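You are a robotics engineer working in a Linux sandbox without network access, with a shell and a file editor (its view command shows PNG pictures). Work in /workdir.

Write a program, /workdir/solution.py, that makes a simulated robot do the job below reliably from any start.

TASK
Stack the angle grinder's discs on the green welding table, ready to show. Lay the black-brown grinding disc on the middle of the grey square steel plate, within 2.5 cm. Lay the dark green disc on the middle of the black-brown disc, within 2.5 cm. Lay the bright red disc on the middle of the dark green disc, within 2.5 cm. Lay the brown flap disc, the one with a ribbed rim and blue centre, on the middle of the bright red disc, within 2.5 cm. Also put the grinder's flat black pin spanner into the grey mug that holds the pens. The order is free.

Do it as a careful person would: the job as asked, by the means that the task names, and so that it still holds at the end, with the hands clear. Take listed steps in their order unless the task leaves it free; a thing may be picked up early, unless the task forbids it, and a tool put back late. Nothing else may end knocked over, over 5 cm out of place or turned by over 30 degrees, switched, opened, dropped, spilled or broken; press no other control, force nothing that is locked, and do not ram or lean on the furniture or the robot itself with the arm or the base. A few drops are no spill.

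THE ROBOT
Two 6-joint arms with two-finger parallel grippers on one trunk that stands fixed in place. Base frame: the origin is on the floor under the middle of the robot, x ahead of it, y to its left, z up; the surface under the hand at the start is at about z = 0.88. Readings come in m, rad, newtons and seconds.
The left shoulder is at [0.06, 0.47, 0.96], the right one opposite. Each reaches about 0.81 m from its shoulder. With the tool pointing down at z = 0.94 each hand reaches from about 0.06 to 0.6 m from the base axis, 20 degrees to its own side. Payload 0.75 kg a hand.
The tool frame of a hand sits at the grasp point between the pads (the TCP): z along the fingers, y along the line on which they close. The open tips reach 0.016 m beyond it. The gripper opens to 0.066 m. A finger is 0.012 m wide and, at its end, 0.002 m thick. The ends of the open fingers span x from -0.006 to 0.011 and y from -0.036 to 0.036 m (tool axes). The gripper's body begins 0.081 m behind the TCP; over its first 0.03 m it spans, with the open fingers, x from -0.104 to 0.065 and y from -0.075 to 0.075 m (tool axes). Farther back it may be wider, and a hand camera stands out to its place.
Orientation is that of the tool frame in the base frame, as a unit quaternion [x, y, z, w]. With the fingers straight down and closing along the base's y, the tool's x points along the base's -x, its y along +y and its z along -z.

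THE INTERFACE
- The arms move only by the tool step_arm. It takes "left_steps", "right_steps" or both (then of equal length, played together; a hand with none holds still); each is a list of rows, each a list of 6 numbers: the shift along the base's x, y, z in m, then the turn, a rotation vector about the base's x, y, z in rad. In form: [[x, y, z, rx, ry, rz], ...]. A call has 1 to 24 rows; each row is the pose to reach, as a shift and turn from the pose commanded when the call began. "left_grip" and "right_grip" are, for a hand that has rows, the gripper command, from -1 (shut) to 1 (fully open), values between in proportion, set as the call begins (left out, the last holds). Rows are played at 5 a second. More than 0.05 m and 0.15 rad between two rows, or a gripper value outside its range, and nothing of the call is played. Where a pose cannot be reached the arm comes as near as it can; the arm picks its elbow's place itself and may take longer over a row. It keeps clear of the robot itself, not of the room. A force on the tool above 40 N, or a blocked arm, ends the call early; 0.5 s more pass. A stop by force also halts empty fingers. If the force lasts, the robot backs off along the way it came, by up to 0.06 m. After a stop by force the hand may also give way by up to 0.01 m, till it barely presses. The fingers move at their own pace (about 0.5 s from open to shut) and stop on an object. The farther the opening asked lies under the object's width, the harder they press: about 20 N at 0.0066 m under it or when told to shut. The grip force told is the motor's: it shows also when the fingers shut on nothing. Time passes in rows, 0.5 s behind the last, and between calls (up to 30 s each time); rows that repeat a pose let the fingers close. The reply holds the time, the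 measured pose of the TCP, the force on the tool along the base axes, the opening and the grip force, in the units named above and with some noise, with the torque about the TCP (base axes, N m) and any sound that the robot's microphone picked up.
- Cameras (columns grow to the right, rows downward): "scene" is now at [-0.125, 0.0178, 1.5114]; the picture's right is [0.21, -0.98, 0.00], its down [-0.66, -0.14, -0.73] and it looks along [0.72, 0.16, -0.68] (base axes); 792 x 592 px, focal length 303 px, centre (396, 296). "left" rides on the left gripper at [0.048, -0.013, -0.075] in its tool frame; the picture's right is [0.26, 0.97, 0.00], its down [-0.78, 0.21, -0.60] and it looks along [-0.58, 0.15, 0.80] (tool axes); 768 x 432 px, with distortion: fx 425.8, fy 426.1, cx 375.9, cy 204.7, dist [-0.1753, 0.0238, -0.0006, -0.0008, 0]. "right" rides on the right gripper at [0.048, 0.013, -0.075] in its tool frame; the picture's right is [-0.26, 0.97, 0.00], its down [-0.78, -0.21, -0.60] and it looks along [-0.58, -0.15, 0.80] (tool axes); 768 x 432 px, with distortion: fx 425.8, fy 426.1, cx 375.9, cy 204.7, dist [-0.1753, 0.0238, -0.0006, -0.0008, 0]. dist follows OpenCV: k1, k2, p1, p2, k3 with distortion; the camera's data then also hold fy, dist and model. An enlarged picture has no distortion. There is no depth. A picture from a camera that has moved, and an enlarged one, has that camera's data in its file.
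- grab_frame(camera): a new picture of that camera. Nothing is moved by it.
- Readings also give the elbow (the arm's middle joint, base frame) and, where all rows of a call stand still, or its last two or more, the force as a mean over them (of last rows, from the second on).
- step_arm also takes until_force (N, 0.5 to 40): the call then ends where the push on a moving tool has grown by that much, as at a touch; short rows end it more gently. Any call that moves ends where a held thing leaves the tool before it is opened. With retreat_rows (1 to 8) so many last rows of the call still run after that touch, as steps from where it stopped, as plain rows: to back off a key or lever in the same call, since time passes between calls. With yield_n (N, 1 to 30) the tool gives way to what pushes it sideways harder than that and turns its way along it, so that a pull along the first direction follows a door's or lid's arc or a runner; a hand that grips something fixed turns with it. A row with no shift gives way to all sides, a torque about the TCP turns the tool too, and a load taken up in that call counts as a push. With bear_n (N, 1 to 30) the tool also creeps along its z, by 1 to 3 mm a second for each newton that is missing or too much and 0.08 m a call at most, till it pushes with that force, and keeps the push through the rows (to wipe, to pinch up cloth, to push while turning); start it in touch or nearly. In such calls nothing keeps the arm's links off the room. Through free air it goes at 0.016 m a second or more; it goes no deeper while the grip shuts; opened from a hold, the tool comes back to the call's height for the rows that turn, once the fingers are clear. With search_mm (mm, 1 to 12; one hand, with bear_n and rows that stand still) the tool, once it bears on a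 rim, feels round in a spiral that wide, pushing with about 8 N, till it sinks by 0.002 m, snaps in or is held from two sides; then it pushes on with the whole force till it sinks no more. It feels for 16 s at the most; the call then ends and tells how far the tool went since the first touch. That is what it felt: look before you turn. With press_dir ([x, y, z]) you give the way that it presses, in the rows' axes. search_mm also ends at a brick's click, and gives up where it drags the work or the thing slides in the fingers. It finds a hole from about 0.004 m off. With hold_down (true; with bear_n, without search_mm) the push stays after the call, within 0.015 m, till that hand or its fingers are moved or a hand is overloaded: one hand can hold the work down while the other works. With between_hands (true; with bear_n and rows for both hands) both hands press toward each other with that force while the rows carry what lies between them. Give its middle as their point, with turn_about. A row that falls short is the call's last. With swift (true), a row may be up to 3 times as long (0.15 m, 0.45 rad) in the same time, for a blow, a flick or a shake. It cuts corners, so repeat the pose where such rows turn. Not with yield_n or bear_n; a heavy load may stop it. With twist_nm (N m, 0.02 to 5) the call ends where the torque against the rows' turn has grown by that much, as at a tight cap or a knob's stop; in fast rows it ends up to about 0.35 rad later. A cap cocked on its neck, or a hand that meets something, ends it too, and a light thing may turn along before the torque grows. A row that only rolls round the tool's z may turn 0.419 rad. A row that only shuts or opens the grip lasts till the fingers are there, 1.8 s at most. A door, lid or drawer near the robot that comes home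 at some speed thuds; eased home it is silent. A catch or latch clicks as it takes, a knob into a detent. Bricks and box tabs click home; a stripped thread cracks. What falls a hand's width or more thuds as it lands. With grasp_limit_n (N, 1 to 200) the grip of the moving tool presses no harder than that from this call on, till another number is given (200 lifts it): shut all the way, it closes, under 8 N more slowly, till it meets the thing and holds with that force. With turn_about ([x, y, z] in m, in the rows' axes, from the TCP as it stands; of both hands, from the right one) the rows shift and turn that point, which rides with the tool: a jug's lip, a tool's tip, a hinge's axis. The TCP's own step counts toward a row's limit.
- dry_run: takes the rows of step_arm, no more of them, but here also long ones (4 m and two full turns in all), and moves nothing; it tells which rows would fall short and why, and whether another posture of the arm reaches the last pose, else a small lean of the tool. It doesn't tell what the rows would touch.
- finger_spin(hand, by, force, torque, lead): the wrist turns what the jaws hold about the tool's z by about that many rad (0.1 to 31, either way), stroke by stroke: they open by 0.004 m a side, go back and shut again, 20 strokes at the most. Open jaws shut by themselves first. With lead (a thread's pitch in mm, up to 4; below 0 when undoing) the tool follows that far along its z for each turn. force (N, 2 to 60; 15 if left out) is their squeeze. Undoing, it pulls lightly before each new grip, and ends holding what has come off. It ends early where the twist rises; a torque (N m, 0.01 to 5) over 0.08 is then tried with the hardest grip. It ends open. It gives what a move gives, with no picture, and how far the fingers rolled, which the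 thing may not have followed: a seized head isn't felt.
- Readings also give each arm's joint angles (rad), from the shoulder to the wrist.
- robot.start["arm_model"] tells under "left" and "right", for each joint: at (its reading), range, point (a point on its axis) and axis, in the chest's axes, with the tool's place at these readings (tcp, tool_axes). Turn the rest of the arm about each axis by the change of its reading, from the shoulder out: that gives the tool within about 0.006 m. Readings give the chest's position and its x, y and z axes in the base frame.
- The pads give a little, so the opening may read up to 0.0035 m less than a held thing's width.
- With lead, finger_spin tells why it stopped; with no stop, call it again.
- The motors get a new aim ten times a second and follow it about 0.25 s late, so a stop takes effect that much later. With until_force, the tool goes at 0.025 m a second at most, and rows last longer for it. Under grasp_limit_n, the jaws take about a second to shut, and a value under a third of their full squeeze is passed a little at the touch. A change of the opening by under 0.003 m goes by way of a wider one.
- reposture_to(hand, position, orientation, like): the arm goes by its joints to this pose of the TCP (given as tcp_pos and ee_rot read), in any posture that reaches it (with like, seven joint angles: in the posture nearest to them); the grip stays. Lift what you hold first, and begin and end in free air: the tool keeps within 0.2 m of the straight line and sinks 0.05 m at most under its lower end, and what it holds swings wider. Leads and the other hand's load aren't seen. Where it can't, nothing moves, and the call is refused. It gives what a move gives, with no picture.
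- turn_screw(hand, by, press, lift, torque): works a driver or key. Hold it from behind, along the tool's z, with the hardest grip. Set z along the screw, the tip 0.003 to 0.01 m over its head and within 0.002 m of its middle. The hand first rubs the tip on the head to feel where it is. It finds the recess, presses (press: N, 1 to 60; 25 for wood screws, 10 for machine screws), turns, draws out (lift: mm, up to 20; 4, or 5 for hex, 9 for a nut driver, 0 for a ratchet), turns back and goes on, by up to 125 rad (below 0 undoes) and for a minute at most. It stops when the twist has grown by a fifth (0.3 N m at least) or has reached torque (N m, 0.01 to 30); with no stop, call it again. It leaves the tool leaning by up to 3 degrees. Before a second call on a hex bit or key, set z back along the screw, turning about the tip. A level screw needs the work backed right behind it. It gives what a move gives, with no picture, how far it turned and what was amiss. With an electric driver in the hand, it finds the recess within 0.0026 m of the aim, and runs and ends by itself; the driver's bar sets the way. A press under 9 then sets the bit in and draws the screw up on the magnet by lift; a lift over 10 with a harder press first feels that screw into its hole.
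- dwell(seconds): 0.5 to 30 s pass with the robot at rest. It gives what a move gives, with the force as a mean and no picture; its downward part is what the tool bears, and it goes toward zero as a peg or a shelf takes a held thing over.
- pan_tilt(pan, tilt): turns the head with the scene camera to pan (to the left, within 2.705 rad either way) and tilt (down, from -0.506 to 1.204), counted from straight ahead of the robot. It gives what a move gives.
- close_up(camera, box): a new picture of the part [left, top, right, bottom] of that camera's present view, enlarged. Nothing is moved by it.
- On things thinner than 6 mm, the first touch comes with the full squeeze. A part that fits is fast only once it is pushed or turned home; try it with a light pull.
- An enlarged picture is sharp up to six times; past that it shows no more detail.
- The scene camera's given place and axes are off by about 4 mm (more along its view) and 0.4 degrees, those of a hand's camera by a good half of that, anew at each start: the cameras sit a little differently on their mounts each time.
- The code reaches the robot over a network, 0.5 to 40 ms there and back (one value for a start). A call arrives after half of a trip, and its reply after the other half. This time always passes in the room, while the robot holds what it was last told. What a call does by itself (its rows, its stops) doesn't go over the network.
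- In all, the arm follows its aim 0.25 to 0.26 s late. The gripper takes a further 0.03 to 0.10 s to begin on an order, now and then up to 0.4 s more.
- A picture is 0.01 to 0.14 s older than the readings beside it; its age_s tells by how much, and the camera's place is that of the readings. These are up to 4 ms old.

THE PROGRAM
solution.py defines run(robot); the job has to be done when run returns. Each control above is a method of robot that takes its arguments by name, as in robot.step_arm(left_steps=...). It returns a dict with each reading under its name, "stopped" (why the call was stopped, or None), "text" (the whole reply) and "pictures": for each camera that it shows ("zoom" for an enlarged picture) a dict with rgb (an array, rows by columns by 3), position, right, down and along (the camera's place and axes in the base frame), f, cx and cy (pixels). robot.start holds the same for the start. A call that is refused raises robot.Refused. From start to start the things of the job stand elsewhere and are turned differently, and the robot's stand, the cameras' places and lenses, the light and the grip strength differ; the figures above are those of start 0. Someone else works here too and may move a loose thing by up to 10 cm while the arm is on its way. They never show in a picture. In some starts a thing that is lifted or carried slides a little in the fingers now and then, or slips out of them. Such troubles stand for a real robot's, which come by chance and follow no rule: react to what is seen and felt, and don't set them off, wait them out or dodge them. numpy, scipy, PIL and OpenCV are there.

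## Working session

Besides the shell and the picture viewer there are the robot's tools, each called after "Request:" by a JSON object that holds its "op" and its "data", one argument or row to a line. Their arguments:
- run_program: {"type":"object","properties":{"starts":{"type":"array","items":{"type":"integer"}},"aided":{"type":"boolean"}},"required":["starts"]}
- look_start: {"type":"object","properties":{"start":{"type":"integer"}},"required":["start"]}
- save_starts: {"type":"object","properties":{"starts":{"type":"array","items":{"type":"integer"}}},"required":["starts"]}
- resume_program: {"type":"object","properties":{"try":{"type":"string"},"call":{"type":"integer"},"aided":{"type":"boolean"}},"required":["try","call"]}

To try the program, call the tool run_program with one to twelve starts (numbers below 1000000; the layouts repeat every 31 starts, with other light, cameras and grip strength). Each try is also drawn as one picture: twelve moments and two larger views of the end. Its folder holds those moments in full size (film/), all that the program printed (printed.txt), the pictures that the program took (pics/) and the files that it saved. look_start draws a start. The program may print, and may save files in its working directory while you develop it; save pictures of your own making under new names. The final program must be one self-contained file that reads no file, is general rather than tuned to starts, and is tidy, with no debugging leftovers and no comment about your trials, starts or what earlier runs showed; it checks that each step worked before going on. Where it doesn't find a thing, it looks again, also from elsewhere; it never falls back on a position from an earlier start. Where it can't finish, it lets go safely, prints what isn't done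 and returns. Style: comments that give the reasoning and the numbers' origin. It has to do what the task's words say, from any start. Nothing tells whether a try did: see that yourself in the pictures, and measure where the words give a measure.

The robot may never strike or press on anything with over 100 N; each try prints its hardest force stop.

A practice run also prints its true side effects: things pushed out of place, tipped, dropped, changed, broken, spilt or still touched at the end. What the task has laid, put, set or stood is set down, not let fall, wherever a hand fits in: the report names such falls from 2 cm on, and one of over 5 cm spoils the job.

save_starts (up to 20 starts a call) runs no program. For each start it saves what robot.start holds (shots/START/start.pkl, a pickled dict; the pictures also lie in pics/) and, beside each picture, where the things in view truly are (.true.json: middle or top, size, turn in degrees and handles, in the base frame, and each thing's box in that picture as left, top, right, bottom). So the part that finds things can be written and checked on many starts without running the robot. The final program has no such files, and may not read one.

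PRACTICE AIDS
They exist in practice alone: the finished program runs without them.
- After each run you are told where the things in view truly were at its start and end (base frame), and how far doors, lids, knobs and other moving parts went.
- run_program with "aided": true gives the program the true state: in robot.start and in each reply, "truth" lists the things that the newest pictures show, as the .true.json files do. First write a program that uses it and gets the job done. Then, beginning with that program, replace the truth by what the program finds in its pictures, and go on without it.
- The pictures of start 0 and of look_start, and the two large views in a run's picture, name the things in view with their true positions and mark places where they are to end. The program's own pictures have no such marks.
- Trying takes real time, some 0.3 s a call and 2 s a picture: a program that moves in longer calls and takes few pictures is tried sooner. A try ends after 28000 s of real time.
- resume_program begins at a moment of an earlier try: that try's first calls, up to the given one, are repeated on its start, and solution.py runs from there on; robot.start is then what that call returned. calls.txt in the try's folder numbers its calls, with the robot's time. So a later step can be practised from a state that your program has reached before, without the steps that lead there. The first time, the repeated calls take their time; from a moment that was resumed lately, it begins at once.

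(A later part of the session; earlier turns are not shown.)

```bash
cd /workdir; sed -n 1,330p src/50_job.py
```

```text
# ---------------------------------------------------------------- the job

CENTRED, ALLOWED = 0.015, 0.023     # a disc farther off than the first is laid again; the task allows 0.025
MIDDLE = np.array([0.3, 0.0, TABLE_Z])      # both hands reach here with ease
TRIES = 9                           # for each thing

# Leans of a pinching hand, and what it costs to pick with each. Leaning lengthens the reach, but
# from about 0.35 rad on too little of the 10 mm wide tips lies against a 5 mm disc, and it slips.
LEANS = {0.1: 0.0, 0.19: 0.0, 0.28: 0.5, 0.38: 7.0, 0.48: 14.0}

# The tool's poses in the thing's frame as it is picked and laid, and the width between the fingers.
Carry = namedtuple("Carry", "cost arm pick lay width")


def pinches(thing, side, lean):
    """Tool poses in a thing's frame that all hold it alike, the finger tips level with its underside.

    A grinding disc is wider than the hand opens, so one finger goes into its bore and the other
    outside its rim. Its weight then hangs on the line between them and does not turn it.
    """
    if thing is SPANNER:
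        yaws, middles = [np.pi * (side > 0)], [np.array([-0.005, 0, 0])]
    else:
        yaws = np.radians(np.arange(0, 360, 15))
        middles = heading(yaws + side * np.pi / 2) * (thing.radius + BORE) / 2
    return [leaning(TOE, middle - 0.005 * np.cos(lean) * heading(yaw) - UP * thing.height, yaw, lean)
            for yaw, middle in zip(yaws, middles)]


def cradle(centre, yaw, lean, gap=0.0):
    """The pose in which the open finger tips stand at the flap disc's rim, level with its underside."""
    back = np.sqrt(FLAP.radius ** 2 - (MAX_OPENING / 2) ** 2) + (TOE - HEEL)[0] * np.cos(lean) + 0.002 + gap
    return leaning(TOE, centre - UP * FLAP.height - back * heading(yaw), yaw, lean)


def hanging(foot, azimuth, tilt=0.0):
    """The spanner's pose foot down, its upper face to the hand, its head tilted that way too."""
    out = heading(azimuth)
    R = turn(np.cross(out, UP) * tilt) @ np.column_stack([-UP, np.cross(out, UP), -out])
    return Pose(foot - R @ FOOT, R)


class Job:
    def __init__(self, robot):
        self.robot = robot
        self.arms = [Arm(robot, "left"), Arm(robot, "right")]
        self.table = Table(robot)
        self.handled = []           # the discs moved so far; of two that overlap, the later lies on top
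        self.tries = Counter()
        self.spanner_in = False
        self.put_back = None        # while something is held: how to set it down safely

    # ------------------------------------------------------------ moving and looking

    def route(self, arm, begin, goal, load=()):
        """Poses that lead to the goal and keep clear of the mug, the one tall thing in reach."""
        posts = self.table.posts([MUG])
        least = min(0.005, *(clearance(pose, arm.opening, posts, load) - 0.001 for pose in (begin, goal)))
        for detour in ([0, 0, 0], [-0.05, 0, 0], [-0.1, 0, 0], [-0.15, 0, 0], [-0.05, 0, 0.08], [-0.1, 0, 0.15]):
            way = [blend(begin, goal, share).shifted(detour) for share in (0.25, 0.75) if any(detour)] + [goal]
            try:
                path = [arm.plan(begin)[-1]]
                for pose in way:
                    path += arm.plan(pose, q=path[-1])
            except Trouble:
                continue
            if all(clearance(arm.true_tool(q, arm.errors), arm.opening, posts, load) >= least for q in path):
                return way
        raise Trouble("the %s hand has no clear way" % arm.side)

    def travel(self, arm, goal, **options):
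        arm.move(*self.route(arm, arm.tool, goal), **options)

    def park(self):
        for arm in self.arms:
            if np.linalg.norm(arm.tool.p - arm.parked.p) > 0.03:
                if arm.tool.p[2] < TABLE_Z + 0.06:
                    arm.withdraw()
                self.travel(arm, arm.parked, pace=0.036, opening=MAX_OPENING)

    def viewpoint(self, arm, point, twist=0.0):
        """The cost of the best pose that has a point between the open fingers' tips in the picture, and that pose."""
        ahead, posts, options = bearing(point - arm.shoulder), self.table.posts(), []
        for lean in (0.0, 0.2, 0.38, 0.55):     # a steep view measures best, a leaning hand reaches farther
            for turned in (0.0, 0.4, -0.4, 0.8, -0.8, 1.4, -1.4):
                pose = leaning([-0.025, 0, 0.088], point, ahead + turned, lean)
                options.append((arm.cost(pose, MAX_OPENING, posts) + 2 * lean + 2 * abs(turned - twist), pose))
        return min(options, key=lambda option: option[0])

    def sight(self, arm, thing, learn=True):
        """Where the hand's camera finds a thing. If it lies as the scene camera saw it, that calibrates the arm."""
        known, view = self.table.places[thing], arm.look()
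        pose, _ = locate(view, thing, known.p, tilt=0.02 if thing is SPANNER else 0.05, least=0.15)
        dbg_sight(arm, thing, view, pose, known)  # DEV
        if pose is None or apart(pose.p, known.p) > 0.03:
            raise Trouble("the %s is not where it was" % thing.name)
        tilted = swing(pose.R[:, 2], UP)
        rough = len(arm.sightings) < 3
        if not rough and np.linalg.norm(tilted) > 0.05:
            return pose
        if rough or (learn and apart(pose.p, known.p) < 0.01 and abs(pose.p[2] - known.p[2]) < 0.004):
            seen = view.pose.inverse() * pose
            arm.calibrate(seen, known, thing is SPANNER)
            pose = arm.true_camera(arm.q, arm.errors) * seen
        return Pose(pose.p, turn(swing(pose.R[:, 2], UP)) @ pose.R)

    def inspect(self, arm, thing, twist=0.0):
        self.travel(arm, self.viewpoint(arm, self.table.places[thing].p, twist)[1], opening=MAX_OPENING)
        return self.sight(arm, thing)

    def calibrate(self, arm):
        """Shows the hand the three nearest flat things, with the wrist turned a different way for each."""
        things = sorted(self.table.seen & set(STACK), key=lambda t: apart(self.table.places[t].p, arm.shoulder))
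        things = [t for t in things if self.viewpoint(arm, self.table.places[t].p)[0] < 6]
        for thing, twist in list(zip(things * 3, (0.8, -0.4, 0.4)))[len(arm.sightings):]:
            self.inspect(arm, thing, -twist * np.sign(arm.shoulder[1]))

    def search(self, thing):
        """Looks for a thing that the survey missed: closer with the scene camera, then with each hand."""
        spots = [np.array([x, y, TABLE_Z + thing.height]) for y in np.linspace(-0.45, 0.45, 6) for x in (0.3, 0.48)]
        if thing in self.table.places:
            spots.sort(key=lambda spot: apart(spot, self.table.places[thing].p))
        for by_hand in (False, True):
            for spot in spots:
                if by_hand:
                    arm = min(self.arms, key=lambda arm: apart(arm.shoulder, spot))
                    self.travel(arm, leaning([-0.09, 0, 0.23], spot, bearing(spot - arm.shoulder), 0.1))
                    view = arm.look()
                    self.park()
                else:
                    view = self.table.close_up(spot, np.array([0.2, 0.17]), 0.02)
                pose, mark = locate(view, thing, spot, (0.17, 0.12), 0.015, 0.1)
                dbg("  search", thing.name, by_hand, spot, view.q)  # DEV
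                if mark > (0.5 if thing is SPANNER else 0.25):
                    self.table.places[thing] = pose
                    return
        self.tries[thing] += TRIES // 2
        raise Trouble("the %s is nowhere to be seen" % thing.name)

    def place_of(self, thing):
        if thing not in self.table.seen | self.table.covered:
            self.search(thing)
        return self.table.places[thing]

    # ------------------------------------------------------------ carrying with one hand

    def plan_carry(self, thing, place, goal, arms):
        """The easiest way for one of these arms to take a thing from a place to a goal."""
        posts, best = self.table.posts(without=[thing]), Carry(np.inf, None, None, None, None)
        # A little chance in the choice keeps a retry from repeating what has failed.
        chance = np.random.default_rng(self.tries[thing])
        spread = 0.7 * (self.tries[thing] > 2)
        width = 0.022 if thing is SPANNER else thing.radius - BORE

        def easiest(arm, end, poses):
            beside = posts[posts[:, 2] > end.p[2] - thing.height + 0.002]
            costs = [arm.cost(end * pose, width + 0.016, beside) + spread * chance.random() for pose in poses]
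            return min(costs), poses[np.argmin(costs)]

        for arm, side in product(arms, (-1, 1)):
            picks, lays = ({lean: easiest(arm, end, pinches(thing, side, lean)) for lean in LEANS}
                           for end in (place, goal))
            # If the hand leans more to lay, the thing lands edge first and turns flat between the fingers.
            for first, last in product(LEANS, LEANS):
                cost = picks[first][0] + LEANS[first] + lays[last][0] + 10 * (last - first)
                if 0 <= last - first < 0.25 and cost < best.cost:
                    best = Carry(cost, arm, picks[first][1], lays[last][1], width)
        return best

    def pick(self, arm, thing, pinch, width):
        """Pinches a thing and leaves the hand down; gives the thing's pose."""
        place = self.inspect(arm, thing)
        self.travel(arm, (place * pinch).shifted(UP * 0.045), opening=width + 0.016)
        arm.move((place * pinch).shifted(UP * 0.02), pace=0.01, within=0.002)
        closer = self.sight(arm, thing, learn=False)
        if apart(closer.p, place.p) > 0.012:
            raise Trouble("the %s has moved" % thing.name)
        grasp = closer * pinch
        arm.move(grasp.shifted(UP * (thing.height + 0.004)), pace=0.005, within=0.0015)
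        height = arm.lower(grasp, 0.003)
        dbg("  touch", thing.name, "lean %.2f" % np.linalg.norm(split(grasp)[4:]), round(height * 1e3, 1))  # DEV
        if height > max(thing.height - 0.001, 0.0045):
            raise Trouble("a finger came down on top of the " + thing.name)
        self.put_back = lambda: self.release(arm, 0.04)
        arm.grip(0)
        self.check_hold(arm, thing, width)
        return closer

    def check_hold(self, arm, thing, width):
        dbg("  hold", thing.name, arm.opening, arm.force)  # DEV
        if abs(arm.opening - width) > 0.005:
            raise Trouble("the %s is not between the fingers" % thing.name)

    def release(self, arm, beyond, goal=None):
        """Sets a pinched thing down at a goal, or right under the hand, and lets it go."""
        if arm.opening > 0.01:
            arm.lower(goal or arm.tool, beyond)
        self.put_back = None
        arm.grip(arm.opening + 0.011)       # half the bore: the inner finger stays clear of its far side
        arm.withdraw()

    def carry(self, thing, goal, plan):
        if plan.arm is None:
            raise Trouble("no hand can take the %s there" % thing.name)
        arm = plan.arm
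        dbg(" carry", thing.name, arm.side, "cost %.1f" % plan.cost, goal.p, "leans %.2f %.2f" % (np.linalg.norm(split(plan.pick)[4:]), np.linalg.norm(split(plan.lay)[4:])), "reach %.3f" % np.linalg.norm((goal * plan.lay)(WRIST) - arm.shoulder))  # DEV
        place = self.pick(arm, thing, plan.pick, plan.width)
        self.handled.append(thing)
        # Carried low, a thing that slips has not far to fall.
        level = self.table.highest(thing, np.linspace(place.p, goal.p, 20)) + thing.height + 0.015
        lifted = arm.tool.shifted(UP * max(level - place.p[2], 0.015))
        arm.move(lifted, pace=0.008, free=False)
        self.check_hold(arm, thing, plan.width)
        dip = thing.radius * (np.linalg.norm(split(plan.lay)[4:]) - np.linalg.norm(split(plan.pick)[4:]))
        above = (goal * plan.lay).shifted(UP * (level + dip - goal.p[2]))
        way = self.route(arm, lifted, above, [np.r_[plan.pick.inverse().p, thing.radius]])
        arm.move(*way, pace=0.025, within=0.003)
        self.check_hold(arm, thing, plan.width)
        self.release(arm, goal.p[2] - TABLE_Z, goal * plan.lay)

    def move_disc(self, disc, goal):
        """Carries a grinding disc to its goal, or to where the other hand takes over, if that is easier."""
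        place = self.table.places[disc]
        direct = self.plan_carry(disc, place, goal, self.arms)
        if direct.cost > 3.5:
            giver, taker = sorted(self.arms, key=lambda arm: -apart(arm.shoulder, goal.p))
            for spot in self.table.free_spots(disc, MIDDLE)[:60:4]:
                first = self.plan_carry(disc, place, Pose(spot), [giver])
                if first.cost + self.plan_carry(disc, Pose(spot), goal, [taker]).cost < direct.cost - 1:
                    return self.carry(disc, Pose(spot), first)
        self.carry(disc, goal, direct)

    # ------------------------------------------------------------ the flap disc, with both hands

    def cradles(self, stance, gap=0.0):
        """Both hands' poses for a stance: the disc's place, the left hand's yaw and each hand's lean."""
        return {arm: cradle(stance[:3], stance[3] + np.pi * i, stance[4 + i], gap) for i, arm in enumerate(self.arms)}

    def plan_stance(self, centre):
        """The cost of the easiest stance with the flap disc at a place, and that stance."""
        posts = self.table.posts(without=[FLAP])
        posts = posts[posts[:, 2] > centre[2] - FLAP.height + 0.002]
        options = []
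        # The leans add up to 1.2 rad at least, which keeps the hands' brackets 4 cm apart.
        for leans in ((0.61, 0.61), (0.49, 0.73), (0.73, 0.49), (0.61, 0.73), (0.73, 0.61), (0.73, 0.73)):
            for yaw in np.radians(np.arange(-140, -39, 10)):
                stance = np.r_[centre, yaw, leans]
                cost = sum(max(arm.cost(pose, MAX_OPENING, posts), arm.cost(wide, MAX_OPENING, posts))
                           for (arm, pose), wide in zip(self.cradles(stance).items(),
                                                        self.cradles(stance, 0.012).values()))
                options.append((cost + 4 * (max(leans) - 0.61), stance))
        return min(options, key=lambda option: option[0])

    def reach_rim(self, arm, yaw, lean):
        """Sets the open fingers on the table just short of the flap disc; gives its place as this hand finds it."""
        place = self.table.places[FLAP]
        self.travel(arm, cradle(place.p + UP * 0.045, yaw, lean, 0.04), opening=MAX_OPENING)
        centre = self.sight(arm, FLAP).p
        if apart(centre, place.p) > 0.02:
            raise Trouble("the flap disc has moved")
        ready = cradle(centre, yaw, lean, 0.008)
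        arm.move(ready.shifted(UP * 0.04), ready.shifted(UP * 0.012), pace=0.012, within=0.002)
        height = arm.lower(ready, 0.006)
        dbg("  touch flap", arm.side, "lean %.2f" % lean, round(height * 1e3, 1))  # DEV
        if height > 0.007:
            raise Trouble("a finger came down on something beside the flap disc")
        return centre + UP * height

    def carry_flap(self, goal):
        """Lifts the flap disc between both hands: no finger fits its hole, and no hand spans it.

        The arms are soft, so aiming each hand 8 mm into the rim presses with about 6 N.
        """
        (cost, first), (cost_there, last) = self.plan_stance(self.table.places[FLAP].p), self.plan_stance(goal.p)
        dbg(" flap", round(cost, 1), first, round(cost_there, 1), last)  # DEV
        if cost + cost_there == np.inf:
            raise Trouble("the two hands cannot both reach the flap disc")
        found = {arm: self.reach_rim(arm, first[3] + np.pi * i, first[4 + i]) for i, arm in enumerate(self.arms)}
        first[:3] = np.mean(list(found.values()), axis=0)
        hold = Squeeze(self, {arm: centre - first[:3] for arm, centre in found.items()}, first)
        self.put_back = lambda: hold.set_down(0.05)
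        hold.close()
        self.handled.append(FLAP)
        level = self.table.highest(FLAP, np.linspace(first[:3], last[:3], 20)) + FLAP.height + 0.014
        hold.go(np.r_[first[:2], max(level, first[2] + 0.01), first[3:]], 0.015)
        hold.go(np.r_[last[:2], level, last[3:]], 0.05)
        hold.go(np.r_[last[:2], last[2] + 0.005, last[3:]], 0.015)
        self.put_back = None
        hold.set_down(goal.p[2] - TABLE_Z)

    def push_flap(self, cost_here):
        """Slides the flap disc to where both hands reach it better; tells whether there is such a spot."""
        centre, room = self.table.places[FLAP].p, self.table.room(FLAP)
        posts = self.table.posts(without=[FLAP])
        best = (cost_here - 1.0, None)
        for spot in self.table.free_spots(FLAP, (centre + MIDDLE) / 2)[:120]:
            if room(np.linspace(centre, spot, 20)).min() < min(FLAP.radius + 0.005, room(centre) - 0.003):
                continue
            yaw = bearing(spot - centre)
            cost, arm, lean = min(((max(arm.cost(cradle(point, yaw, lean, 0.008), MAX_OPENING, posts)
                                        for point in (centre, spot)), arm, lean)
                                   for arm in self.arms for lean in (0.45, 0.61)), key=lambda option: option[0])
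            cost = 0.3 * cost + 4 * apart(spot, centre)
            if cost < best[0]:
                cost += self.plan_stance(spot)[0]
                best = min(best, (cost, (arm, spot, yaw, lean)), key=lambda option: option[0])
        dbg(" push", cost_here, best)  # DEV
        if best[1] is None:
            return False
        arm, spot, yaw, lean = best[1]
        found = self.reach_rim(arm, yaw, lean) + UP * 0.002
        arm.move(cradle(found, yaw, lean), pace=0.004, free=False)
        arm.move(cradle(found + (spot - centre) * [1, 1, 0], yaw, lean), pace=0.01, free=False)
        arm.move(arm.tool.shifted(-0.01 * heading(yaw)), pace=0.005, free=False)
        return True

    def move_flap(self, goal):
        place = self.table.places[FLAP]
        cost = self.plan_stance(place.p)[0]
        if cost < 3 or place.p[2] > TABLE_Z + FLAP.height + 0.003 or not self.push_flap(cost):
            self.carry_flap(goal)

    # ------------------------------------------------------------ the stack

    def wrong_disc(self):
        """The lowest disc that does not lie on the middle of what belongs under it."""
        places, present = self.table.places, self.table.seen | self.table.covered
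        for under, disc in zip(STACK, STACK[1:]):
```

```bash
cd /workdir; sed -n 330,620p src/50_job.py; cat dev/exp_flap2.py
```

```text
        for under, disc in zip(STACK, STACK[1:]):
            limit = CENTRED if self.tries[disc] < TRIES - 3 else ALLOWED
            if under not in self.table.covered or disc not in present or apart(places[disc].p, places[under].p) > limit:
                return disc
        return None

    def lying_on(self, thing):
        """The uppermost disc that lies on a thing, wholly or in part."""
        for other in self.handled[::-1]:
            if other is thing:
                break
            posts = self.table.posts([thing])
            gaps = np.linalg.norm(posts[:, :2] - self.table.places[other].p[:2], axis=1) - posts[:, 3]
            if other in STACK and gaps.min() < other.radius - 0.004:
                return self.lying_on(other) or other
        return None

    def set_aside(self, disc):
        spots = self.table.free_spots(disc, MIDDLE)
        if not spots:
            raise Trouble("there is no room to set the %s aside" % disc.name)
        (self.carry_flap if disc is FLAP else lambda goal: self.move_disc(disc, goal))(Pose(spots[0]))

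    def stack(self, disc):
        """Takes the next step toward a disc lying on the middle of the one before it."""
        under = STACK[STACK.index(disc) - 1]
        goal = Pose(self.place_of(under).p + UP * disc.height)
        self.place_of(disc)
        in_the_way = self.lying_on(disc) or self.lying_on(under)
        if in_the_way not in (None, disc):
            self.set_aside(in_the_way)
        elif disc is FLAP:
            self.move_flap(goal)
        else:
            self.move_disc(disc, goal)

    # ------------------------------------------------------------ the spanner

    def look_into_mug(self, arm):
        """The view from above the mug and its pose; the hand is rolled over, its camera on top."""
        known = self.place_of(MUG)
        azimuth = bearing(known.p - arm.shoulder) + 0.2     # straight ahead the wrist cannot roll that far
        eye = known.p + UP * 0.19 - 0.015 * heading(azimuth)
        self.travel(arm, leaning(arm.mount.p, eye, azimuth + np.pi, -0.9), opening=MAX_OPENING)
        view = arm.look()
        mug, _ = locate(view, MUG, known.p, tilt=0.001, least=0.1)
        dbg_sight(arm, MUG, view, mug, known)  # DEV
        if mug is None or apart(mug.p, known.p) > 0.025:
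            raise Trouble("the mug is not where it was")
        self.spanner_in = rim_hidden(view, mug) > 0.012     # half the shaft's width
        dbg("  rim hidden", rim_hidden(view, mug))  # DEV
        return view, mug

    def choose_slot(self, arm, mug, caps):
        """The azimuth and the offset from the mug's middle that keep the spanner farthest from pens and wall."""
        ahead, options = bearing(mug.p - arm.shoulder), []
        caps = np.vstack([caps, [1, 1, 0]])
        for turned in np.radians([9, -9, 14, -14, 20, -20, 28, -28]):
            out, across = heading(ahead + turned), heading(ahead + turned + np.pi / 2)
            for near in np.arange(0.008, 0.028, 0.001):
                for aside in np.arange(-0.014, 0.0141, 0.001):
                    behind, beside = caps @ out + near, abs(caps @ across - aside)
                    shaft = np.hypot(behind - 0.0015, np.maximum(beside - 0.011, 0)).min()
                    # Head and fingers are wider, but by the pens' tops they lean away from them.
                    head = np.hypot(np.maximum(behind + 0.004, 0), np.maximum(beside - 0.026, 0)).min()
                    wall = MUG_INSIDE - np.hypot(near + 0.0015, abs(aside) + 0.011)
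                    # To brush the wall does no harm, to brush a pen tips it.
                    options.append((min(shaft, head, wall + 0.004) - 0.003 * abs(turned),
                                    ahead + turned, aside * across - near * out))
        dbg("  slot", np.degrees(ahead), max(options, key=lambda option: option[0]), len(caps))  # DEV
        return max(options, key=lambda option: option[0])[1:]

    def spanner_in_hand(self, arm, held):
        """The spanner's pose in the tool frame, measured anew: its weight turns it between the fingers."""
        self.check_hold(arm, SPANNER, 0.04)
        view = arm.look()
        view.pose = arm.mount
        fits = [fit_edges(view, SPANNER.core[0], Pose(TOE, turn([0, sag, 0])) * held.shifted(-TOE),
                          [0.01, 0.004, 0.01, 0.04, 0.15, 0.04], [0.007, 0.004, 0.002, 0.001])
                for sag in (0, 0.12, -0.12, 0.25, 0.4, 0.6)]
        pose, share = max(fits, key=lambda fit: fit[1])
        dbg("  in hand", [round(f[1], 2) for f in fits], ((pose(FOOT) - held(FOOT)) * 1e3).round(1), np.degrees(turn_vector(pose.R @ held.R.T)).round(1))  # DEV
        return pose if share > 0.5 else None

    def put_spanner(self):
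        """Pinches the spanner's head with the hand leaning 45 degrees; half a roll then hangs it foot down."""
        arm = min(self.arms, key=lambda arm: apart(arm.shoulder, self.place_of(MUG).p))
        view, mug = self.look_into_mug(arm)
        if self.spanner_in and SPANNER not in self.table.seen:
            return
        self.spanner_in = False
        azimuth, slot = self.choose_slot(arm, mug, pen_caps(view, mug))
        if SPANNER not in self.table.seen:
            self.park()
        pinch = leaning(TOE, np.array([-0.052, 0, -SPANNER.height]), 0, np.pi / 4)
        if self.head_cost(arm, self.place_of(SPANNER), pinch) > 5:
            return self.turn_spanner(arm, pinch)
        place = self.pick(arm, SPANNER, pinch, 0.04)
        # The foot swings out sideways on the way, so first lift it above the stack.
        trail = [arm.tool, arm.tool.shifted(UP * 0.05)]
        held = (place * pinch).inverse() * place
        self.put_back = lambda: self.retrace(arm, trail)

        def tool_for(foot, tilt=0.0):
            return hanging(foot, azimuth, tilt) * held.inverse()

        rolled = tool_for(mug.p - 0.16 * heading(azimuth))
        arm.move(trail[-1], pace=0.012, free=False)
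        arm.move(rolled)
        trail.append(rolled)
        held = self.spanner_in_hand(arm, held)
        if held is None:
            raise Trouble("the spanner hangs askew")
        again, _ = self.table.zoom_on(MUG, self.table.places[MUG])
        if again is None or apart(self.table.scene.at_height(again, TABLE_Z + MUG.height).p,
                                  self.table.places[MUG].p) > 0.006:
            raise Trouble("the mug has moved")
        # Over the pens, then just over the rim, mug and spanner are measured from the same pose.
        arm.move(tool_for(mug.p - 0.09 * heading(azimuth) + UP * (PENS_ABOVE + 0.012)))
        trail.append(arm.tool)
        for height in (PENS_ABOVE + 0.012, 0.012):
            arm.move(tool_for(mug.p + slot + UP * height), pace=0.012, within=0.0015)
            trail.append(arm.tool)
            held = self.spanner_in_hand(arm, held) or held
            mug = self.rim_past_spanner(arm, held, mug)
        arm.move(tool_for(mug.p + slot + UP * 0.008), pace=0.004, within=0.0012)
        # The head tilts out as the foot goes down, so that it comes to lean on the rim and not on a pen.
        tilt = np.clip((MUG_INSIDE - 0.007 + slot @ heading(azimuth)) / MUG_DEPTH, 0.07, 0.2)
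        for depth, share in ((0.012, 0), (0.045, 0.6), (0.07, 1), (MUG_DEPTH, 1)):
            goal = tool_for(mug.p + slot - UP * depth, tilt * share)
            arm.move(goal, pace=0.007)
            dbg("  in", depth, ((arm.tool.p - goal.p) * 1e3).round(1), arm.force)  # DEV
            if depth < 0.07 and arm.tool.p[2] - goal.p[2] > 0.007:
                raise Trouble("the spanner caught on the mug")
        self.put_back = None
        arm.grip(arm.opening + 0.012)
        arm.move(arm.tool.shifted(-0.05 * arm.tool.R[:, 2]), pace=0.01)
        self.look_into_mug(arm)

    def rim_past_spanner(self, arm, held, mug):
        """The mug's pose from the part of its rim that shows past the held spanner."""
        view = arm.look(held([[x, y * half, z] for x, half in ((-0.059, 0.021), (-0.04, 0.021), (0.06, 0.012))
                              for y in (-1, 1) for z in (0, -0.004)]))
        pose, share = fit_edges(view, np.vstack(MUG.core + MUG.edges), mug, [0.01, 0.01, 0.002, 1e-3, 1e-3, 1e-3],
                                [0.007, 0.004, 0.002, 0.001])
        dbg("  rim", round(share, 2), ((pose.p - mug.p) * 1e3).round(1))  # DEV
        if share < 0.3:
            raise Trouble("the mug is not under the spanner")
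        return pose

    def head_cost(self, arm, place, pinch):
        posts = self.table.posts(without=[SPANNER])
        return arm.cost(place * pinch, 0.056, posts[posts[:, 2] > place.p[2] - 0.001])

    def turn_spanner(self, arm, pinch):
        """Lays the spanner on a free spot with its head to the arm, holding it by the shaft."""
        self.park()
        place = self.table.places[SPANNER]
        for spot in self.table.free_spots(SPANNER, MIDDLE + [0.05, 0.4 * arm.shoulder[1], 0])[::5]:
            goal = Pose(spot, turn(UP * bearing(spot - arm.shoulder)))
            plan = self.plan_carry(SPANNER, place, goal, self.arms)
            if self.head_cost(arm, goal, pinch) < 1 and plan.arm:
                return self.carry(SPANNER, goal, plan)
        raise Trouble("no hand can take the spanner where it lies")

    def retrace(self, arm, trail):
        """Takes the spanner back the way it came, if it is still held."""
        if arm.opening < 0.01:
            return arm.withdraw()
        arm.move(*trail[:0:-1], trail[0].shifted(UP * 0.01), pace=0.02)
        self.release(arm, 0.004, trail[0])

    # ------------------------------------------------------------ the whole

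    def next_step(self):
        """Looks at the table with the hands away and does one thing that is left; tells if there was one."""
        self.park()
        self.table.survey(THINGS)
        if SPANNER in self.table.seen:
            self.spanner_in = False
        left = [thing for thing in (self.wrong_disc(), None if self.spanner_in else SPANNER)
                if thing and self.tries[thing] < TRIES]
        if not left:
            return False
        uncalibrated = [arm for arm in self.arms if len(arm.sightings) < 3 and self.tries[arm] < 3]
        for arm in uncalibrated:
            self.tries[arm] += 1
            self.calibrate(arm)
            self.park()
        if not uncalibrated:
            self.tries[left[0]] += 1
            dbg("STEP", left[0].name, self.tries[left[0]])  # DEV
            self.put_spanner() if left[0] is SPANNER else self.stack(left[0])
        return True

    def recover(self):
        """Sets down what is held, and opens the hands."""
        put_back, self.put_back = self.put_back, None
        if put_back:
            put_back()
        for arm in self.arms:
            if arm.opening < 0.052 and arm.tool.p[2] < TABLE_Z + 0.06:
                arm.grip(arm.opening + 0.011)

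    def report(self):
        disc = self.wrong_disc()
        for missing in STACK[STACK.index(disc):] if disc else []:
            print("Not done: the %s is not in its place in the stack." % missing.name)
        if not self.spanner_in:
            print("Not done: the pin spanner was not seen in the mug.")
        if self.spanner_in and not disc:
            print("Done: the four discs are stacked on the plate and the pin spanner stands in the mug.")


class Squeeze:
    """The flap disc held between both hands' open fingers."""

    PRESS = 0.0045

    def __init__(self, job, offsets, stance):
        self.job, self.stance = job, stance
        self.offsets = offsets      # how each hand finds the disc off the stance's place
        self.bias = {arm: np.zeros(3) for arm in offsets}   # makes up for how the press bends the arm
        self.depth = 0.0            # how far into the rim the hands aim

    def step(self, stance, rows):
        """Moves to a stance; gives how far the hands are held back, and how far each is off its place."""
        self.stance = stance
        aims = {arm: pose.shifted(self.offsets[arm] + self.bias[arm])
                for arm, pose in self.job.cradles(stance, -self.depth).items()}
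        move_together(aims, rows)
        left, right = (aim(HEEL) - arm.tool(HEEL) for arm, aim in aims.items())
        misses = {arm: arm.tool(HEEL) - pose(HEEL) - self.offsets[arm] for arm, pose in self.job.cradles(stance).items()}
        dbg("   sq", stance[:3].round(3), "depth %.1f press %.1f" % (self.depth * 1e3, (left - right) @ heading(stance[3]) / 2 * 1e3), *[(m * 1e3).round(1) for m in misses.values()], *[round(np.linalg.norm(a.force)) for a in misses])  # DEV
        return (left - right) @ heading(stance[3]) / 2, misses

    def close(self):
        self.step(self.stance, 3)
        self.depth = self.PRESS
        for _ in range(2):
            self.keep(*self.step(self.stance, 3))

    def keep(self, press, misses):
        """Checks that the disc holds the hands apart, and restores the press."""
        if self.depth - press > 0.004:
            raise Trouble("the flap disc is not between the hands")
        self.depth += 0.7 * (self.PRESS - press)

    def go(self, stance, stride):
        """Carries the disc in strides; after each the press is restored and the disc levelled."""
        change = stance - self.stance
        count = int(max(np.linalg.norm(change[:3]) / stride, abs(change[3:]).max() / 0.15)) + 1
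        for stage in np.linspace(self.stance, stance, count + 1)[1:]:
            press, misses = self.step(stage, 5)
            self.keep(press, misses)
            common = np.mean(list(misses.values()), axis=0)
            for arm, miss in misses.items():
                self.bias[arm] -= 0.6 * np.r_[common[:2], miss[2]]

    def set_down(self, at_most):
        """Lowers the disc till it bears, then eases the press and draws the hands away."""
        before = None
        for _ in range(int(at_most / 0.003) + 1):
            press, misses = self.step(self.stance - [0, 0, 0.003, 0, 0, 0], 2)
            behind = np.array([miss[2] for miss in misses.values()])
            if self.depth - press > 0.004 or behind.max() > 0.009 or (
                    before is not None and behind.min() > 0.003 and (behind - before).min() > 0.0018):
                break
            before = behind
        rest = {arm: arm.tool.shifted(UP * 0.001) for arm in self.bias}
        move_together(rest, 3)
        for back, up in ((0.012, 0.003), (0.03, 0.05)):
            move_together({arm: pose.shifted(UP * up - back * unit(pose.R[:, 2] * [1, 1, 0]))
                           for arm, pose in rest.items()}, 4)


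def run(robot):
    job = Job(robot)
    for _ in range(6 * TRIES):
        try:
            job.recover()
            if not job.next_step():
                break
        except (Trouble, robot.Refused) as trouble:
            0 and print("Looking again:", trouble)
            dbg("TROUBLE", trouble)  # DEV
    job.report()
CONF=[(.0045,0,0,0,.002),(.0045,0,.0645,0,.002),(.0045,0,.0645,0,0),(.003,0,.0645,0,.002),(.003,0,0,0,.002),(.003,0,.0635,0,.002),(.003,0,0,0,0)]*2
def run(robot):
    job=Job(robot); job.park(); job.table.survey(THINGS)
    for arm in job.arms: job.calibrate(arm); job.park()
    L,R=job.arms; T=job.table; home=T.places[FLAP].p.copy(); off=home-robot.truth['flap disc']['centre']
    def zoom():
        T.close_up(T.places[FLAP].p,np.array([.08,.1]),.05); t=robot.truth['flap disc']
        return f"(tilt {t['tilt']} z {t['foot_top_z'][0]})"
    for press,side,wl,wr,up in CONF:
        dbg('---',press,side,wl,wr,up); out=[]; Fm=0
        Squeeze.PRESS=press
        try:
            first=np.r_[T.places[FLAP].p,-np.pi/2,.61,.61]
            found = {arm: job.reach_rim(arm, first[3] + np.pi * i, first[4 + i]) for i, arm in enumerate(job.arms)}
            first[:3] = np.mean(list(found.values()), axis=0)
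            hold = Squeeze(job, {arm: centre - first[:3]+UP*up for arm, centre in found.items()}, first)
            hold.close()
            if wl: play({a:[a.command]*3 for a in (L,R)},wl); out.append((L.opening,R.opening,robot.last['left_gripper_force'],robot.last['right_gripper_force']))
            hold.go(first+[0,0,.013,0,0,0],.015); out.append(zoom())
            h=np.r_[home[:2],first[2:]]
            for d in ([.04,0],[0,0],[-.02,.03],[0,0],[.03,.02],[-.02,.02],[.025,0],[0,0]):
                hold.go(h+[*d,.013,0,0,0],.05); out.append('.'); Fm=max(Fm,*[np.linalg.norm(a.force) for a in (L,R)])
            out.append(zoom()); out.append((L.opening,R.opening))
            hold.go(h+[0,0,.003,0,0,0],.015); out.append('OK')
            hold.set_down(.003)
        except Trouble as e:
            out.append(str(e)[:90])
            move_together({a:a.tool.shifted([0,.03*np.sign(a.shoulder[1]),.03]) for a in (L,R)},4)
        print(press,side,wl,wr,up,'|',*out,'F %.0f'%Fm)
        zoom(); T.places[FLAP]=Pose(np.r_[(robot.truth['flap disc']['centre']+off)[:2],.891])
```

```bash
cd /workdir; cat tools/lib.py tools/show.py tools/sq.py tools/ed.py; ls runs/012_start0 runs/012_start0/film; cat shots/0/pics/000_scene.true.json | head -80
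```

```text
import sys,pickle,glob,json,os
exec(''.join(open(f).read() for f in sorted(glob.glob('/workdir/src/*.py'))))
np.set_printoptions(suppress=True,precision=4,linewidth=170,legacy='1.25')
class Fake:
    def __init__(s,st): s.start=st
def load(run):
    L=pickle.load(open(f'/workdir/runs/{run}/log.pkl','rb'))
    for c,p in L[0][2]['pictures'].items(): p['rgb']=np.zeros((4,4,3))
    return L
def pic(run,n,cam=None):
    f=glob.glob(f'/workdir/runs/{run}/pics/{n:03d}_{cam or "*"}.png')[0]
    p=json.load(open(f[:-4]+'.json')); p['rgb']=cv2.imread(f)[...,::-1]; return p
def save(f,im): cv2.imwrite(f,np.clip(im,0,255).astype(np.uint8)[...,::-1] if im.ndim==3 else np.clip(im,0,255).astype(np.uint8))
def picmap(run):
    """call number -> picture file"""
    L=load(run); fs=[f for f in sorted(glob.glob(f'/workdir/runs/{run}/pics/*.png'),key=lambda f:int(os.path.basename(f).split('_')[0])) if not os.path.basename(f).startswith('000')]
    ns=[k['n'] for n,k,r in L if n in('grab_frame','close_up')]
    return dict(zip(ns,fs))
def look(run,n,L=None):
    L=L or load(run); f=picmap(run)[n]
    p=[list(r['pictures'].values())[0] for nm,k,r in L if k.get('n')==n and nm in('grab_frame','close_up')][0]
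    p=dict(p,rgb=cv2.imread(f)[...,::-1]); paints=[]; cam=f.split('_')[-1]
    for m,g in list((m,g) for m,g in picmap(run).items() if m<n and g.endswith(cam))[:5]: develop(dict(p,rgb=cv2.imread(g)[...,::-1]),paints)
    v=develop(p,paints)
    for nm,k,r in L:
        if nm=='mark:look' and k['n']==n:
            v.pose=Pose(*k['pose']); v.mount=Pose(*k['mount']); v.free=np.unpackbits(k['free']).reshape(v.free.shape).astype(np.float32)
    return v
# usage: show.py out cols scale run:n,n,n run:n
import subprocess
exec(open('/workdir/tools/lib.py').read())
fs=[]
for a in sys.argv[4:]:
    run,ns=a.split(':'); m=picmap(run); fs+=[m[int(n)] for n in ns.split(',')]
subprocess.run(['python3','/workdir/tools/mont.py',*sys.argv[1:4],*fs])
exec(open('/workdir/tools/lib.py').read())
L=load(sys.argv[1]); lo,hi=map(int,sys.argv[2:4])
A={s:Arm(Fake(L[0][2]),s) for s in('left','right')}; C={s:a.command for s,a in A.items()}
for name,k,r in L[1:]:
    if name!='step_arm': continue
    out=[]
    for s,a in A.items():
        if s+'_steps' not in k: continue
        st=np.array(k[s+'_steps'][-1]); C[s]=Pose(C[s].p+st[:3],turn(st[3:])@C[s].R)
        q0=a.q; a.note(r); qc=a.solve(C[s],a.q)[0]; tool,axes,points=a.chain(a.q)
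        tau=np.cross(axes,tool.p-points)@a.force+axes@np.array(r[s+'_wrist_torque'])
        f=lambda v,w=4:''.join('%*.0f'%(w,x) for x in v)
        out.append(f"F{f(a.force)} Fy{-tau[0]/(tool.p[0]-.06):5.1f} dq{f((a.q-q0)*1e3,5)} e{f((a.q-qc)*1e3)}")
    if lo<=k['n']<=hi and len(out)==2: print(k['n'],' | '.join(out))
def sub(p,old,new):
    s=open(p).read(); assert s.count(old)==1,(p,old,s.count(old)); open(p,'w').write(s.replace(old,new))
def cut(p,a,b,new):
    s=open(p).read(); i=s.index(a); j=s.index(b,i); open(p,'w').write(s[:i]+new+s[j:])
B,V,A,T,J=['/workdir/src/'+f for f in('10_base.py','20_vision.py','30_arm.py','40_table.py','50_job.py')]
runs/012_start0:
calls.txt
dbg.txt
film
film.png
log.pkl
pics
printed.txt
solution.py

runs/012_start0/film:
00_0s.png
01_21s.png
02_60s.png
03_85s.png
04_107s.png
05_156s.png
06_196s.png
07_275s.png
08_342s.png
09_426s.png
10_598s.png
11_641s.png
{"time_s": 0.0, "things": [{"name": "worn grinding disc", "centre": [0.375, 0.391, 0.882], "size": [0.115, 0.115, 0.005], "yaw": 13.0, "tilt": 0, "foot_top_z": [0.88, 0.885], "box": [285, 307, 327, 339]}, {"name": "square steel plate", "centre": [0.444, -0.003, 0.883], "size": [0.1, 0.1, 0.006], "yaw": -90.0, "tilt": 0, "foot_top_z": [0.88, 0.886], "box": [429, 311, 469, 345]}, {"name": "green grinding disc", "centre": [0.32, -0.05, 0.882], "size": [0.11, 0.11, 0.005], "yaw": -90.0, "tilt": 0, "foot_top_z": [0.88, 0.885], "box": [442, 349, 488, 389]}, {"name": "red grinding disc", "centre": [0.369, -0.281, 0.883], "size": [0.115, 0.115, 0.006], "yaw": -18.0, "tilt": 0, "foot_top_z": [0.88, 0.886], "box": [537, 349, 589, 391]}, {"name": "flap disc", "centre": [0.311, 0.108, 0.885], "size": [0.115, 0.115, 0.011], "yaw": 80.0, "tilt": 0, "foot_top_z": [0.88, 0.891], "box": [377, 339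, 423, 379]}, {"name": "pin spanner", "centre": [0.381, -0.13, 0.881], "size": [0.04, 0.003, 0.118], "yaw": -90.0, "tilt": 90, "foot_top_z": [0.88, 0.883], "box": [490, 336, 507, 375]}, {"name": "pen mug", "centre": [0.565, -0.243, 0.931], "size": [0.117, 0.08, 0.092], "yaw": -90.0, "tilt": 0, "foot_top_z": [0.885, 0.977], "box": [516, 275, 566, 318]}, {"name": "blue paint pen", "centre": [0.544, -0.205, 0.955], "size": [0.009, 0.009, 0.13], "yaw": -85.0, "tilt": 0, "foot_top_z": [0.89, 1.02], "box": [531, 275, 540, 291]}, {"name": "green paint pen", "centre": [0.557, -0.209, 0.95], "size": [0.013, 0.013, 0.12], "yaw": -85.0, "tilt": 0, "foot_top_z": [0.89, 1.01]}, {"name": "yellow paint pen", "centre": [0.569, -0.243, 0.95], "size": [0.013, 0.013, 0.12], "yaw": -85.0, "tilt": 0, "foot_top_z": [0.89, 1.01]}, {"name": "gun hose", "centre": [0.631, 0.084, 0.928], "corners": [[0.847, 0.007, 1.095], [0.597, 0.357, 0.904], [0.498, 0.279, 0.9], [0.669, -0.126, 0.894]], "top_z": 1.095, "box": [339, 189, 500, 310]}, {"name": "earth lead", "centre": [0.607, 0.123, 0.892], "corners": [[0.843, -0.003, 0.92], [0.619, 0.344, 0.89], [0.512, 0.257, 0.89], [0.659, -0.073, 0.89]], "top_z": 0.92, "box": [345, 238, 482, 303]}]}
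```

View /workdir/start0/pics/000_scene.png

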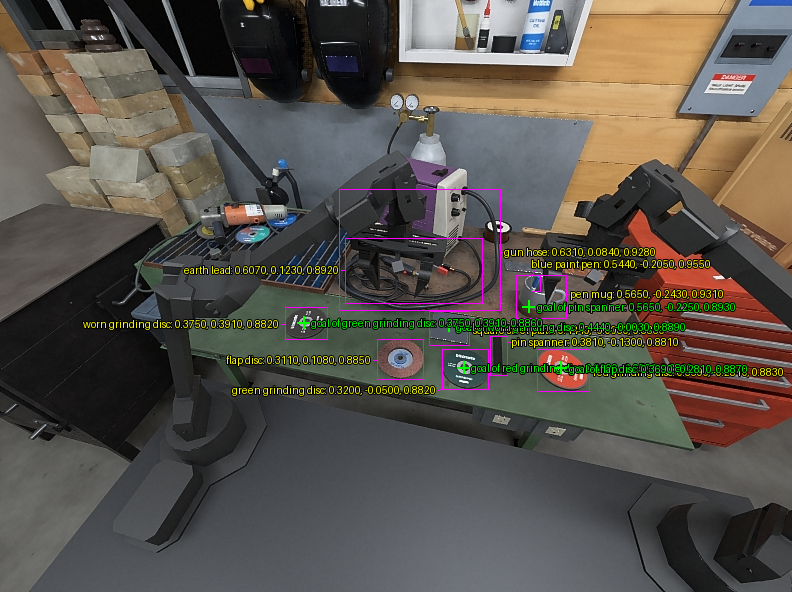

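```bash
cd /workdir; cat runs/015_start0/printed.txt | cut -c1-200; sed -n 20,110p runs/015_start0/dbg.txt | cut -c1-150
```

```text
0.0045 0 0 0 0.002 | the flap disc is not between the hands F 0
0.0045 0 0.0645 0 0.002 | (0.0661, 0.0661, 0.0, 0.0) (tilt 0 z 0.88) the flap disc is not between the hands F 0
0.0045 0 0.0645 0 0 | (0.0661, 0.0661, 0.1, 0.0) (tilt 0 z 0.88) the flap disc is not between the hands F 0
0.003 0 0.0645 0 0.002 | (0.0661, 0.0661, 0.0, 0.1) (tilt 0 z 0.88) . the flap disc is not between the hands F 20
0.003 0 0 0 0.002 | (tilt 0 z 0.88) the flap disc is not between the hands F 0
0.003 0 0.0635 0 0.002 | (0.0661, 0.0661, 0.0, 0.1) (tilt 0 z 0.88) the flap disc is not between the hands F 0
0.003 0 0 0 0 | (tilt 0 z 0.88) the flap disc is not between the hands F 0
0.0045 0 0 0 0.002 | (tilt 0 z 0.88) the flap disc is not between the hands F 0
0.0045 0 0.0645 0 0.002 | (0.0661, 0.0661, 0.0, 0.1) (tilt 0 z 0.88) the flap disc is not between the hands F 0
0.0045 0 0.0645 0 0 | (0.0661, 0.0661, 0.3, 0.1) (tilt 3 z 0.882) . . . . . . . . (tilt 1 z 0.889) (0.0661, 0.0661) OK F 29
0.003 0 0.0645 0 0.002 | (0.0661, 0.0661, 0.0, 0.0) (tilt 3 z 0.884) . . . . the flap disc is not between the hands F 25
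0.003 0 0 0 0.002 | (tilt 2 z 0.886) . . the flap disc is not between the hands F 24
0.003 0 0.0635 0 0.002 | (0.0661, 0.0661, 0.0, 0.2) (tilt 2 z 0.886) . . . . . the flap disc is not between the hands F 24
0.003 0 0 0 0 | (tilt 1 z 0.885) . . . . . . . the flap disc is not between the hands F 26
[26]    lower -3.0 -0.6 [ 0.9  4.3 13.1]
[27]    lower -5.0 -0.6 [ 1.7  5.7 17.5]
[28]   touch flap left lean 0.61 -0.6
[30]    mount right [-2.1 -1.  -1.8] 62
[30]   see right flap disc (0.71, 0.77) [-2.9  0.4 -0.2] [-0.3  0.1]
[32]    lower 1.0 1.4 [2.  2.9 5.9]
[33]    lower -1.0 -0.5 [0.3 1.  7.7]
[34]    lower -3.0 -0.6 [ 4.2  4.2 11.7]
[35]    lower -5.0 -0.3 [ 2.6  0.2 11.6]
[36]   touch flap right lean 0.61 -0.3
[37]    sq [0.315 0.101 0.891] depth 0.0 press 1.0 [ 0.5  0.7 -1.8] [-0.7 -1.3 -0.9] 13 21
[38]    sq [0.315 0.101 0.891] depth 4.5 press 4.2 [ 1.5 -0.9 -1.9] [ 2.9 -0.3 -2.3] 18 26
[39]    sq [0.315 0.101 0.891] depth 4.7 press 4.5 [ 1.9 -0.7 -1.9] [ 3.1 -0.3 -2.2] 13 10
[40]    sq [0.315 0.101 0.904] depth 4.7 press -0.1 [ 0.4 -5.2 -2.9] [-0.   4.4 -4.6] 10 10
[42] --- 0.0045 0 0.0645 0 0.002
[44]    mount left [-0.7  2.1 -0.8] 62
[44]   see left flap disc (0.63, 0.7) [ 1.1 -1.2  0.6] [-0.1 -0.1]
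[46]    lower 1.0 1.7 [2.9 1.  6.5]
[47]    lower -1.0 -0.1 [1.  0.3 6. ]
[48]    lower -3.0 -0.4 [-2.   5.6 10.5]
[49]    lower -5.0 -0.4 [-3.5  8.2 13.5]
[50]   touch flap left lean 0.61 -0.4
[52]    mount right [-2.  -1.  -1.8] 62
[52]   see right flap disc (0.71, 0.77) [-0.9  0.2 -0.4] [-0.1  0.2]
[55]    lower 1.0 1.0 [0.3 2.3 5.8]
[56]    lower -1.0 -0.4 [2.6 2.1 8.9]
[57]    lower -3.0 -0.4 [ 3.   3.  11.6]
[58]    lower -5.0 -0.3 [ 0.  -1.3 10.3]
[59]   touch flap right lean 0.61 -0.3
[60]    sq [0.317 0.102 0.891] depth 0.0 press 0.9 [-0.1  1.1 -0.1] [-1.  -0.7 -1. ] 10 20
[61]    sq [0.317 0.102 0.891] depth 4.5 press 4.5 [ 1.1  0.8 -1.9] [ 1.9  0.7 -2. ] 22 29
[62]    sq [0.317 0.102 0.891] depth 4.5 press 4.7 [ 1.7  0.9 -1.7] [ 2.9  0.5 -1.9] 16 14
[64]    sq [0.317 0.102 0.904] depth 4.3 press 0.4 [ 1.4 -4.1 -1.4] [ 0.9  3.7 -4.8] 11 10
[66]    sq [0.355 0.101 0.904] depth 7.2 press 0.1 [-0.5 -6.9  2.5] [-1.6  7.2  1.7] 13 21
[68] --- 0.0045 0 0.0645 0 0
[70]   see left flap disc (0.58, 0.69) [0.5 0.  0.4] [-0.2 -0.1]
[72]    lower 1.0 1.9 [ 1.9 -1.5  6.4]
[73]    lower -1.0 -0.4 [-8.4  6.8  1.1]
[74]    lower -3.0 -0.4 [-9.5  7.   4.7]
[75]    lower -5.0 -0.7 [ 3.5  3.6 16.4]
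[76]   touch flap left lean 0.61 -0.7
[78]   see right flap disc (0.7, 0.75) [-0.7  0.4 -0. ] [-0.1  0.3]
[80]    lower 1.0 2.3 [1.  3.4 6.8]
[81]    lower -1.0 0.8 [1.  1.5 5.6]
[82]    lower -3.0 -0.2 [2.3 3.1 6.3]
[83]    lower -5.0 -0.5 [-1.6 -4.7  6.9]
[84]   touch flap right lean 0.61 -0.5
[85]    sq [0.319 0.103 0.891] depth 0.0 press 0.4 [ 0.1 -0.1  0.4] [ 0.3 -0.9  0. ] 15 20
[86]    sq [0.319 0.103 0.891] depth 4.5 press 4.4 [ 1.7 -0.9  0.2] [ 3.1 -0.7 -0.2] 17 25
[87]    sq [0.319 0.103 0.891] depth 4.6 press 4.5 [ 2.  -0.7  0.2] [ 2.9 -0.6  0.5] 12 13
[89]    sq [0.319 0.103 0.904] depth 4.6 press 0.9 [ 0.1 -3.9 -1.4] [ 0.5  3.5 -3.9] 9 10
[91]    sq [0.355 0.101 0.904] depth 7.1 press 0.6 [-0.9 -7.2  1.8] [-0.4  5.7  3.1] 13 22
[93] --- 0.003 0 0.0645 0 0.002
[95]   see left flap disc (0.58, 0.68) [ 0.7 -0.4  0.5] [0. 0.]
[98]    lower 1.0 0.6 [ 1.3 -1.6  5.7]
[99]    lower -1.0 -0.6 [-4.4  5.4  4.2]
[100]    lower -3.0 -0.2 [-0.9  5.3 10.5]
[101]    lower -5.0 -0.3 [-4.5  6.7 13.5]
[102]   touch flap left lean 0.61 -0.3
[104]   see right flap disc (0.72, 0.73) [-0.4  0.2 -0.4] [-0.   0.3]
[107]    lower 1.0 1.4 [1.7 3.  5.6]
[108]    lower -1.0 -0.3 [4.6 5.8 8.3]
[109]    lower -3.0 -0.3 [0.  0.5 9.4]
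[110]    lower -5.0 -0.3 [ 6.3  4.4 13. ]
[111]   touch flap right lean 0.61 -0.3
[112]    sq [0.32  0.104 0.891] depth 0.0 press 0.2 [-0.4  0.1 -2.3] [ 0.6 -0.3  0.7] 13 21
[113]    sq [0.32  0.104 0.891] depth 3.0 press 3.0 [ 0.8 -0.1 -2.3] [ 1.9 -0.1 -0.8] 15 24
[114]    sq [0.32  0.104 0.891] depth 3.0 press 3.0 [ 1.  -0.2 -2.3] [ 2.7 -0.2 -0.5] 7 4
[116]    sq [0.32  0.104 0.904] depth 3.0 press 1.2 [ 0.4 -2.4 -2.2] [ 1.   1.2 -2.6] 9 9
[118]    sq [0.355 0.101 0.904] depth 4.2 press 0.3 [-0.1 -3.9  0.5] [-0.6  4.   1.8] 12 20
[119]    sq [0.315 0.101 0.904] depth 6.2 press 0.6 [-0.7 -5.1 -0.4] [ 0.4  5.9 -1.6] 14 23
[121] --- 0.003 0 0 0 0.002
[123]   see left flap disc (0.62, 0.68) [ 0.1 -0.6  0. ] [ 0.  -0.1]
[125]    lower 1.0 0.8 [1.  0.4 5.5]
[126]    lower -1.0 -0.3 [3.4 1.7 8.8]
[127]    lower -3.0 -0.3 [ 2.   4.4 11.9]
[128]    lower -5.0 -0.3 [ 1.7  5.9 15.6]
[129]   touch flap left lean 0.61 -0.3
[131]   see right flap disc (0.72, 0.72) [-0.3  0.1 -0.2] [0.  0.2]
[134]    lower 1.0 1.9 [2.  3.4 5.4]
[135]    lower -1.0 -0.5 [0.7 0.  7.4]
[136]    lower -3.0 -0.4 [0.3 1.1 9.3]
[137]    lower -5.0 -0.5 [ 3.1  1.6 11.6]
[138]   touch flap right lean 0.61 -0.5
[139]    sq [0.322 0.104 0.891] depth 0.0 press 0.3 [-0.1  0.6 -0.3] [ 0.5 -0.1 -0.3] 13 20
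[140]    sq [0.322 0.104 0.891] depth 3.0 press 3.2 [ 0.9  0.4 -1.2] [ 1.7 -0.1 -2.1] 17 25
[141]    sq [0.322 0.104 0.891] depth 2.9 press 3.2 [ 1.7  0.1 -1.4] [ 2.9 -0.5 -1.8] 5 5
[142]    sq [0.322 0.104 0.904] depth 2.7 press 1.0 [ 0.2 -1.7 -0.9] [ 0.2  1.7 -4.5] 10 10
[144]    sq [0.355 0.101 0.904] depth 4.1 press -0.1 [ 0.8 -4.8  1.7] [-1.3  3.6  2.2] 12 21
[146] --- 0.003 0 0.0635 0 0.002
[148]   see left flap disc (0.59, 0.69) [-0.  -0.3  0.2] [-0.1 -0.1]
```

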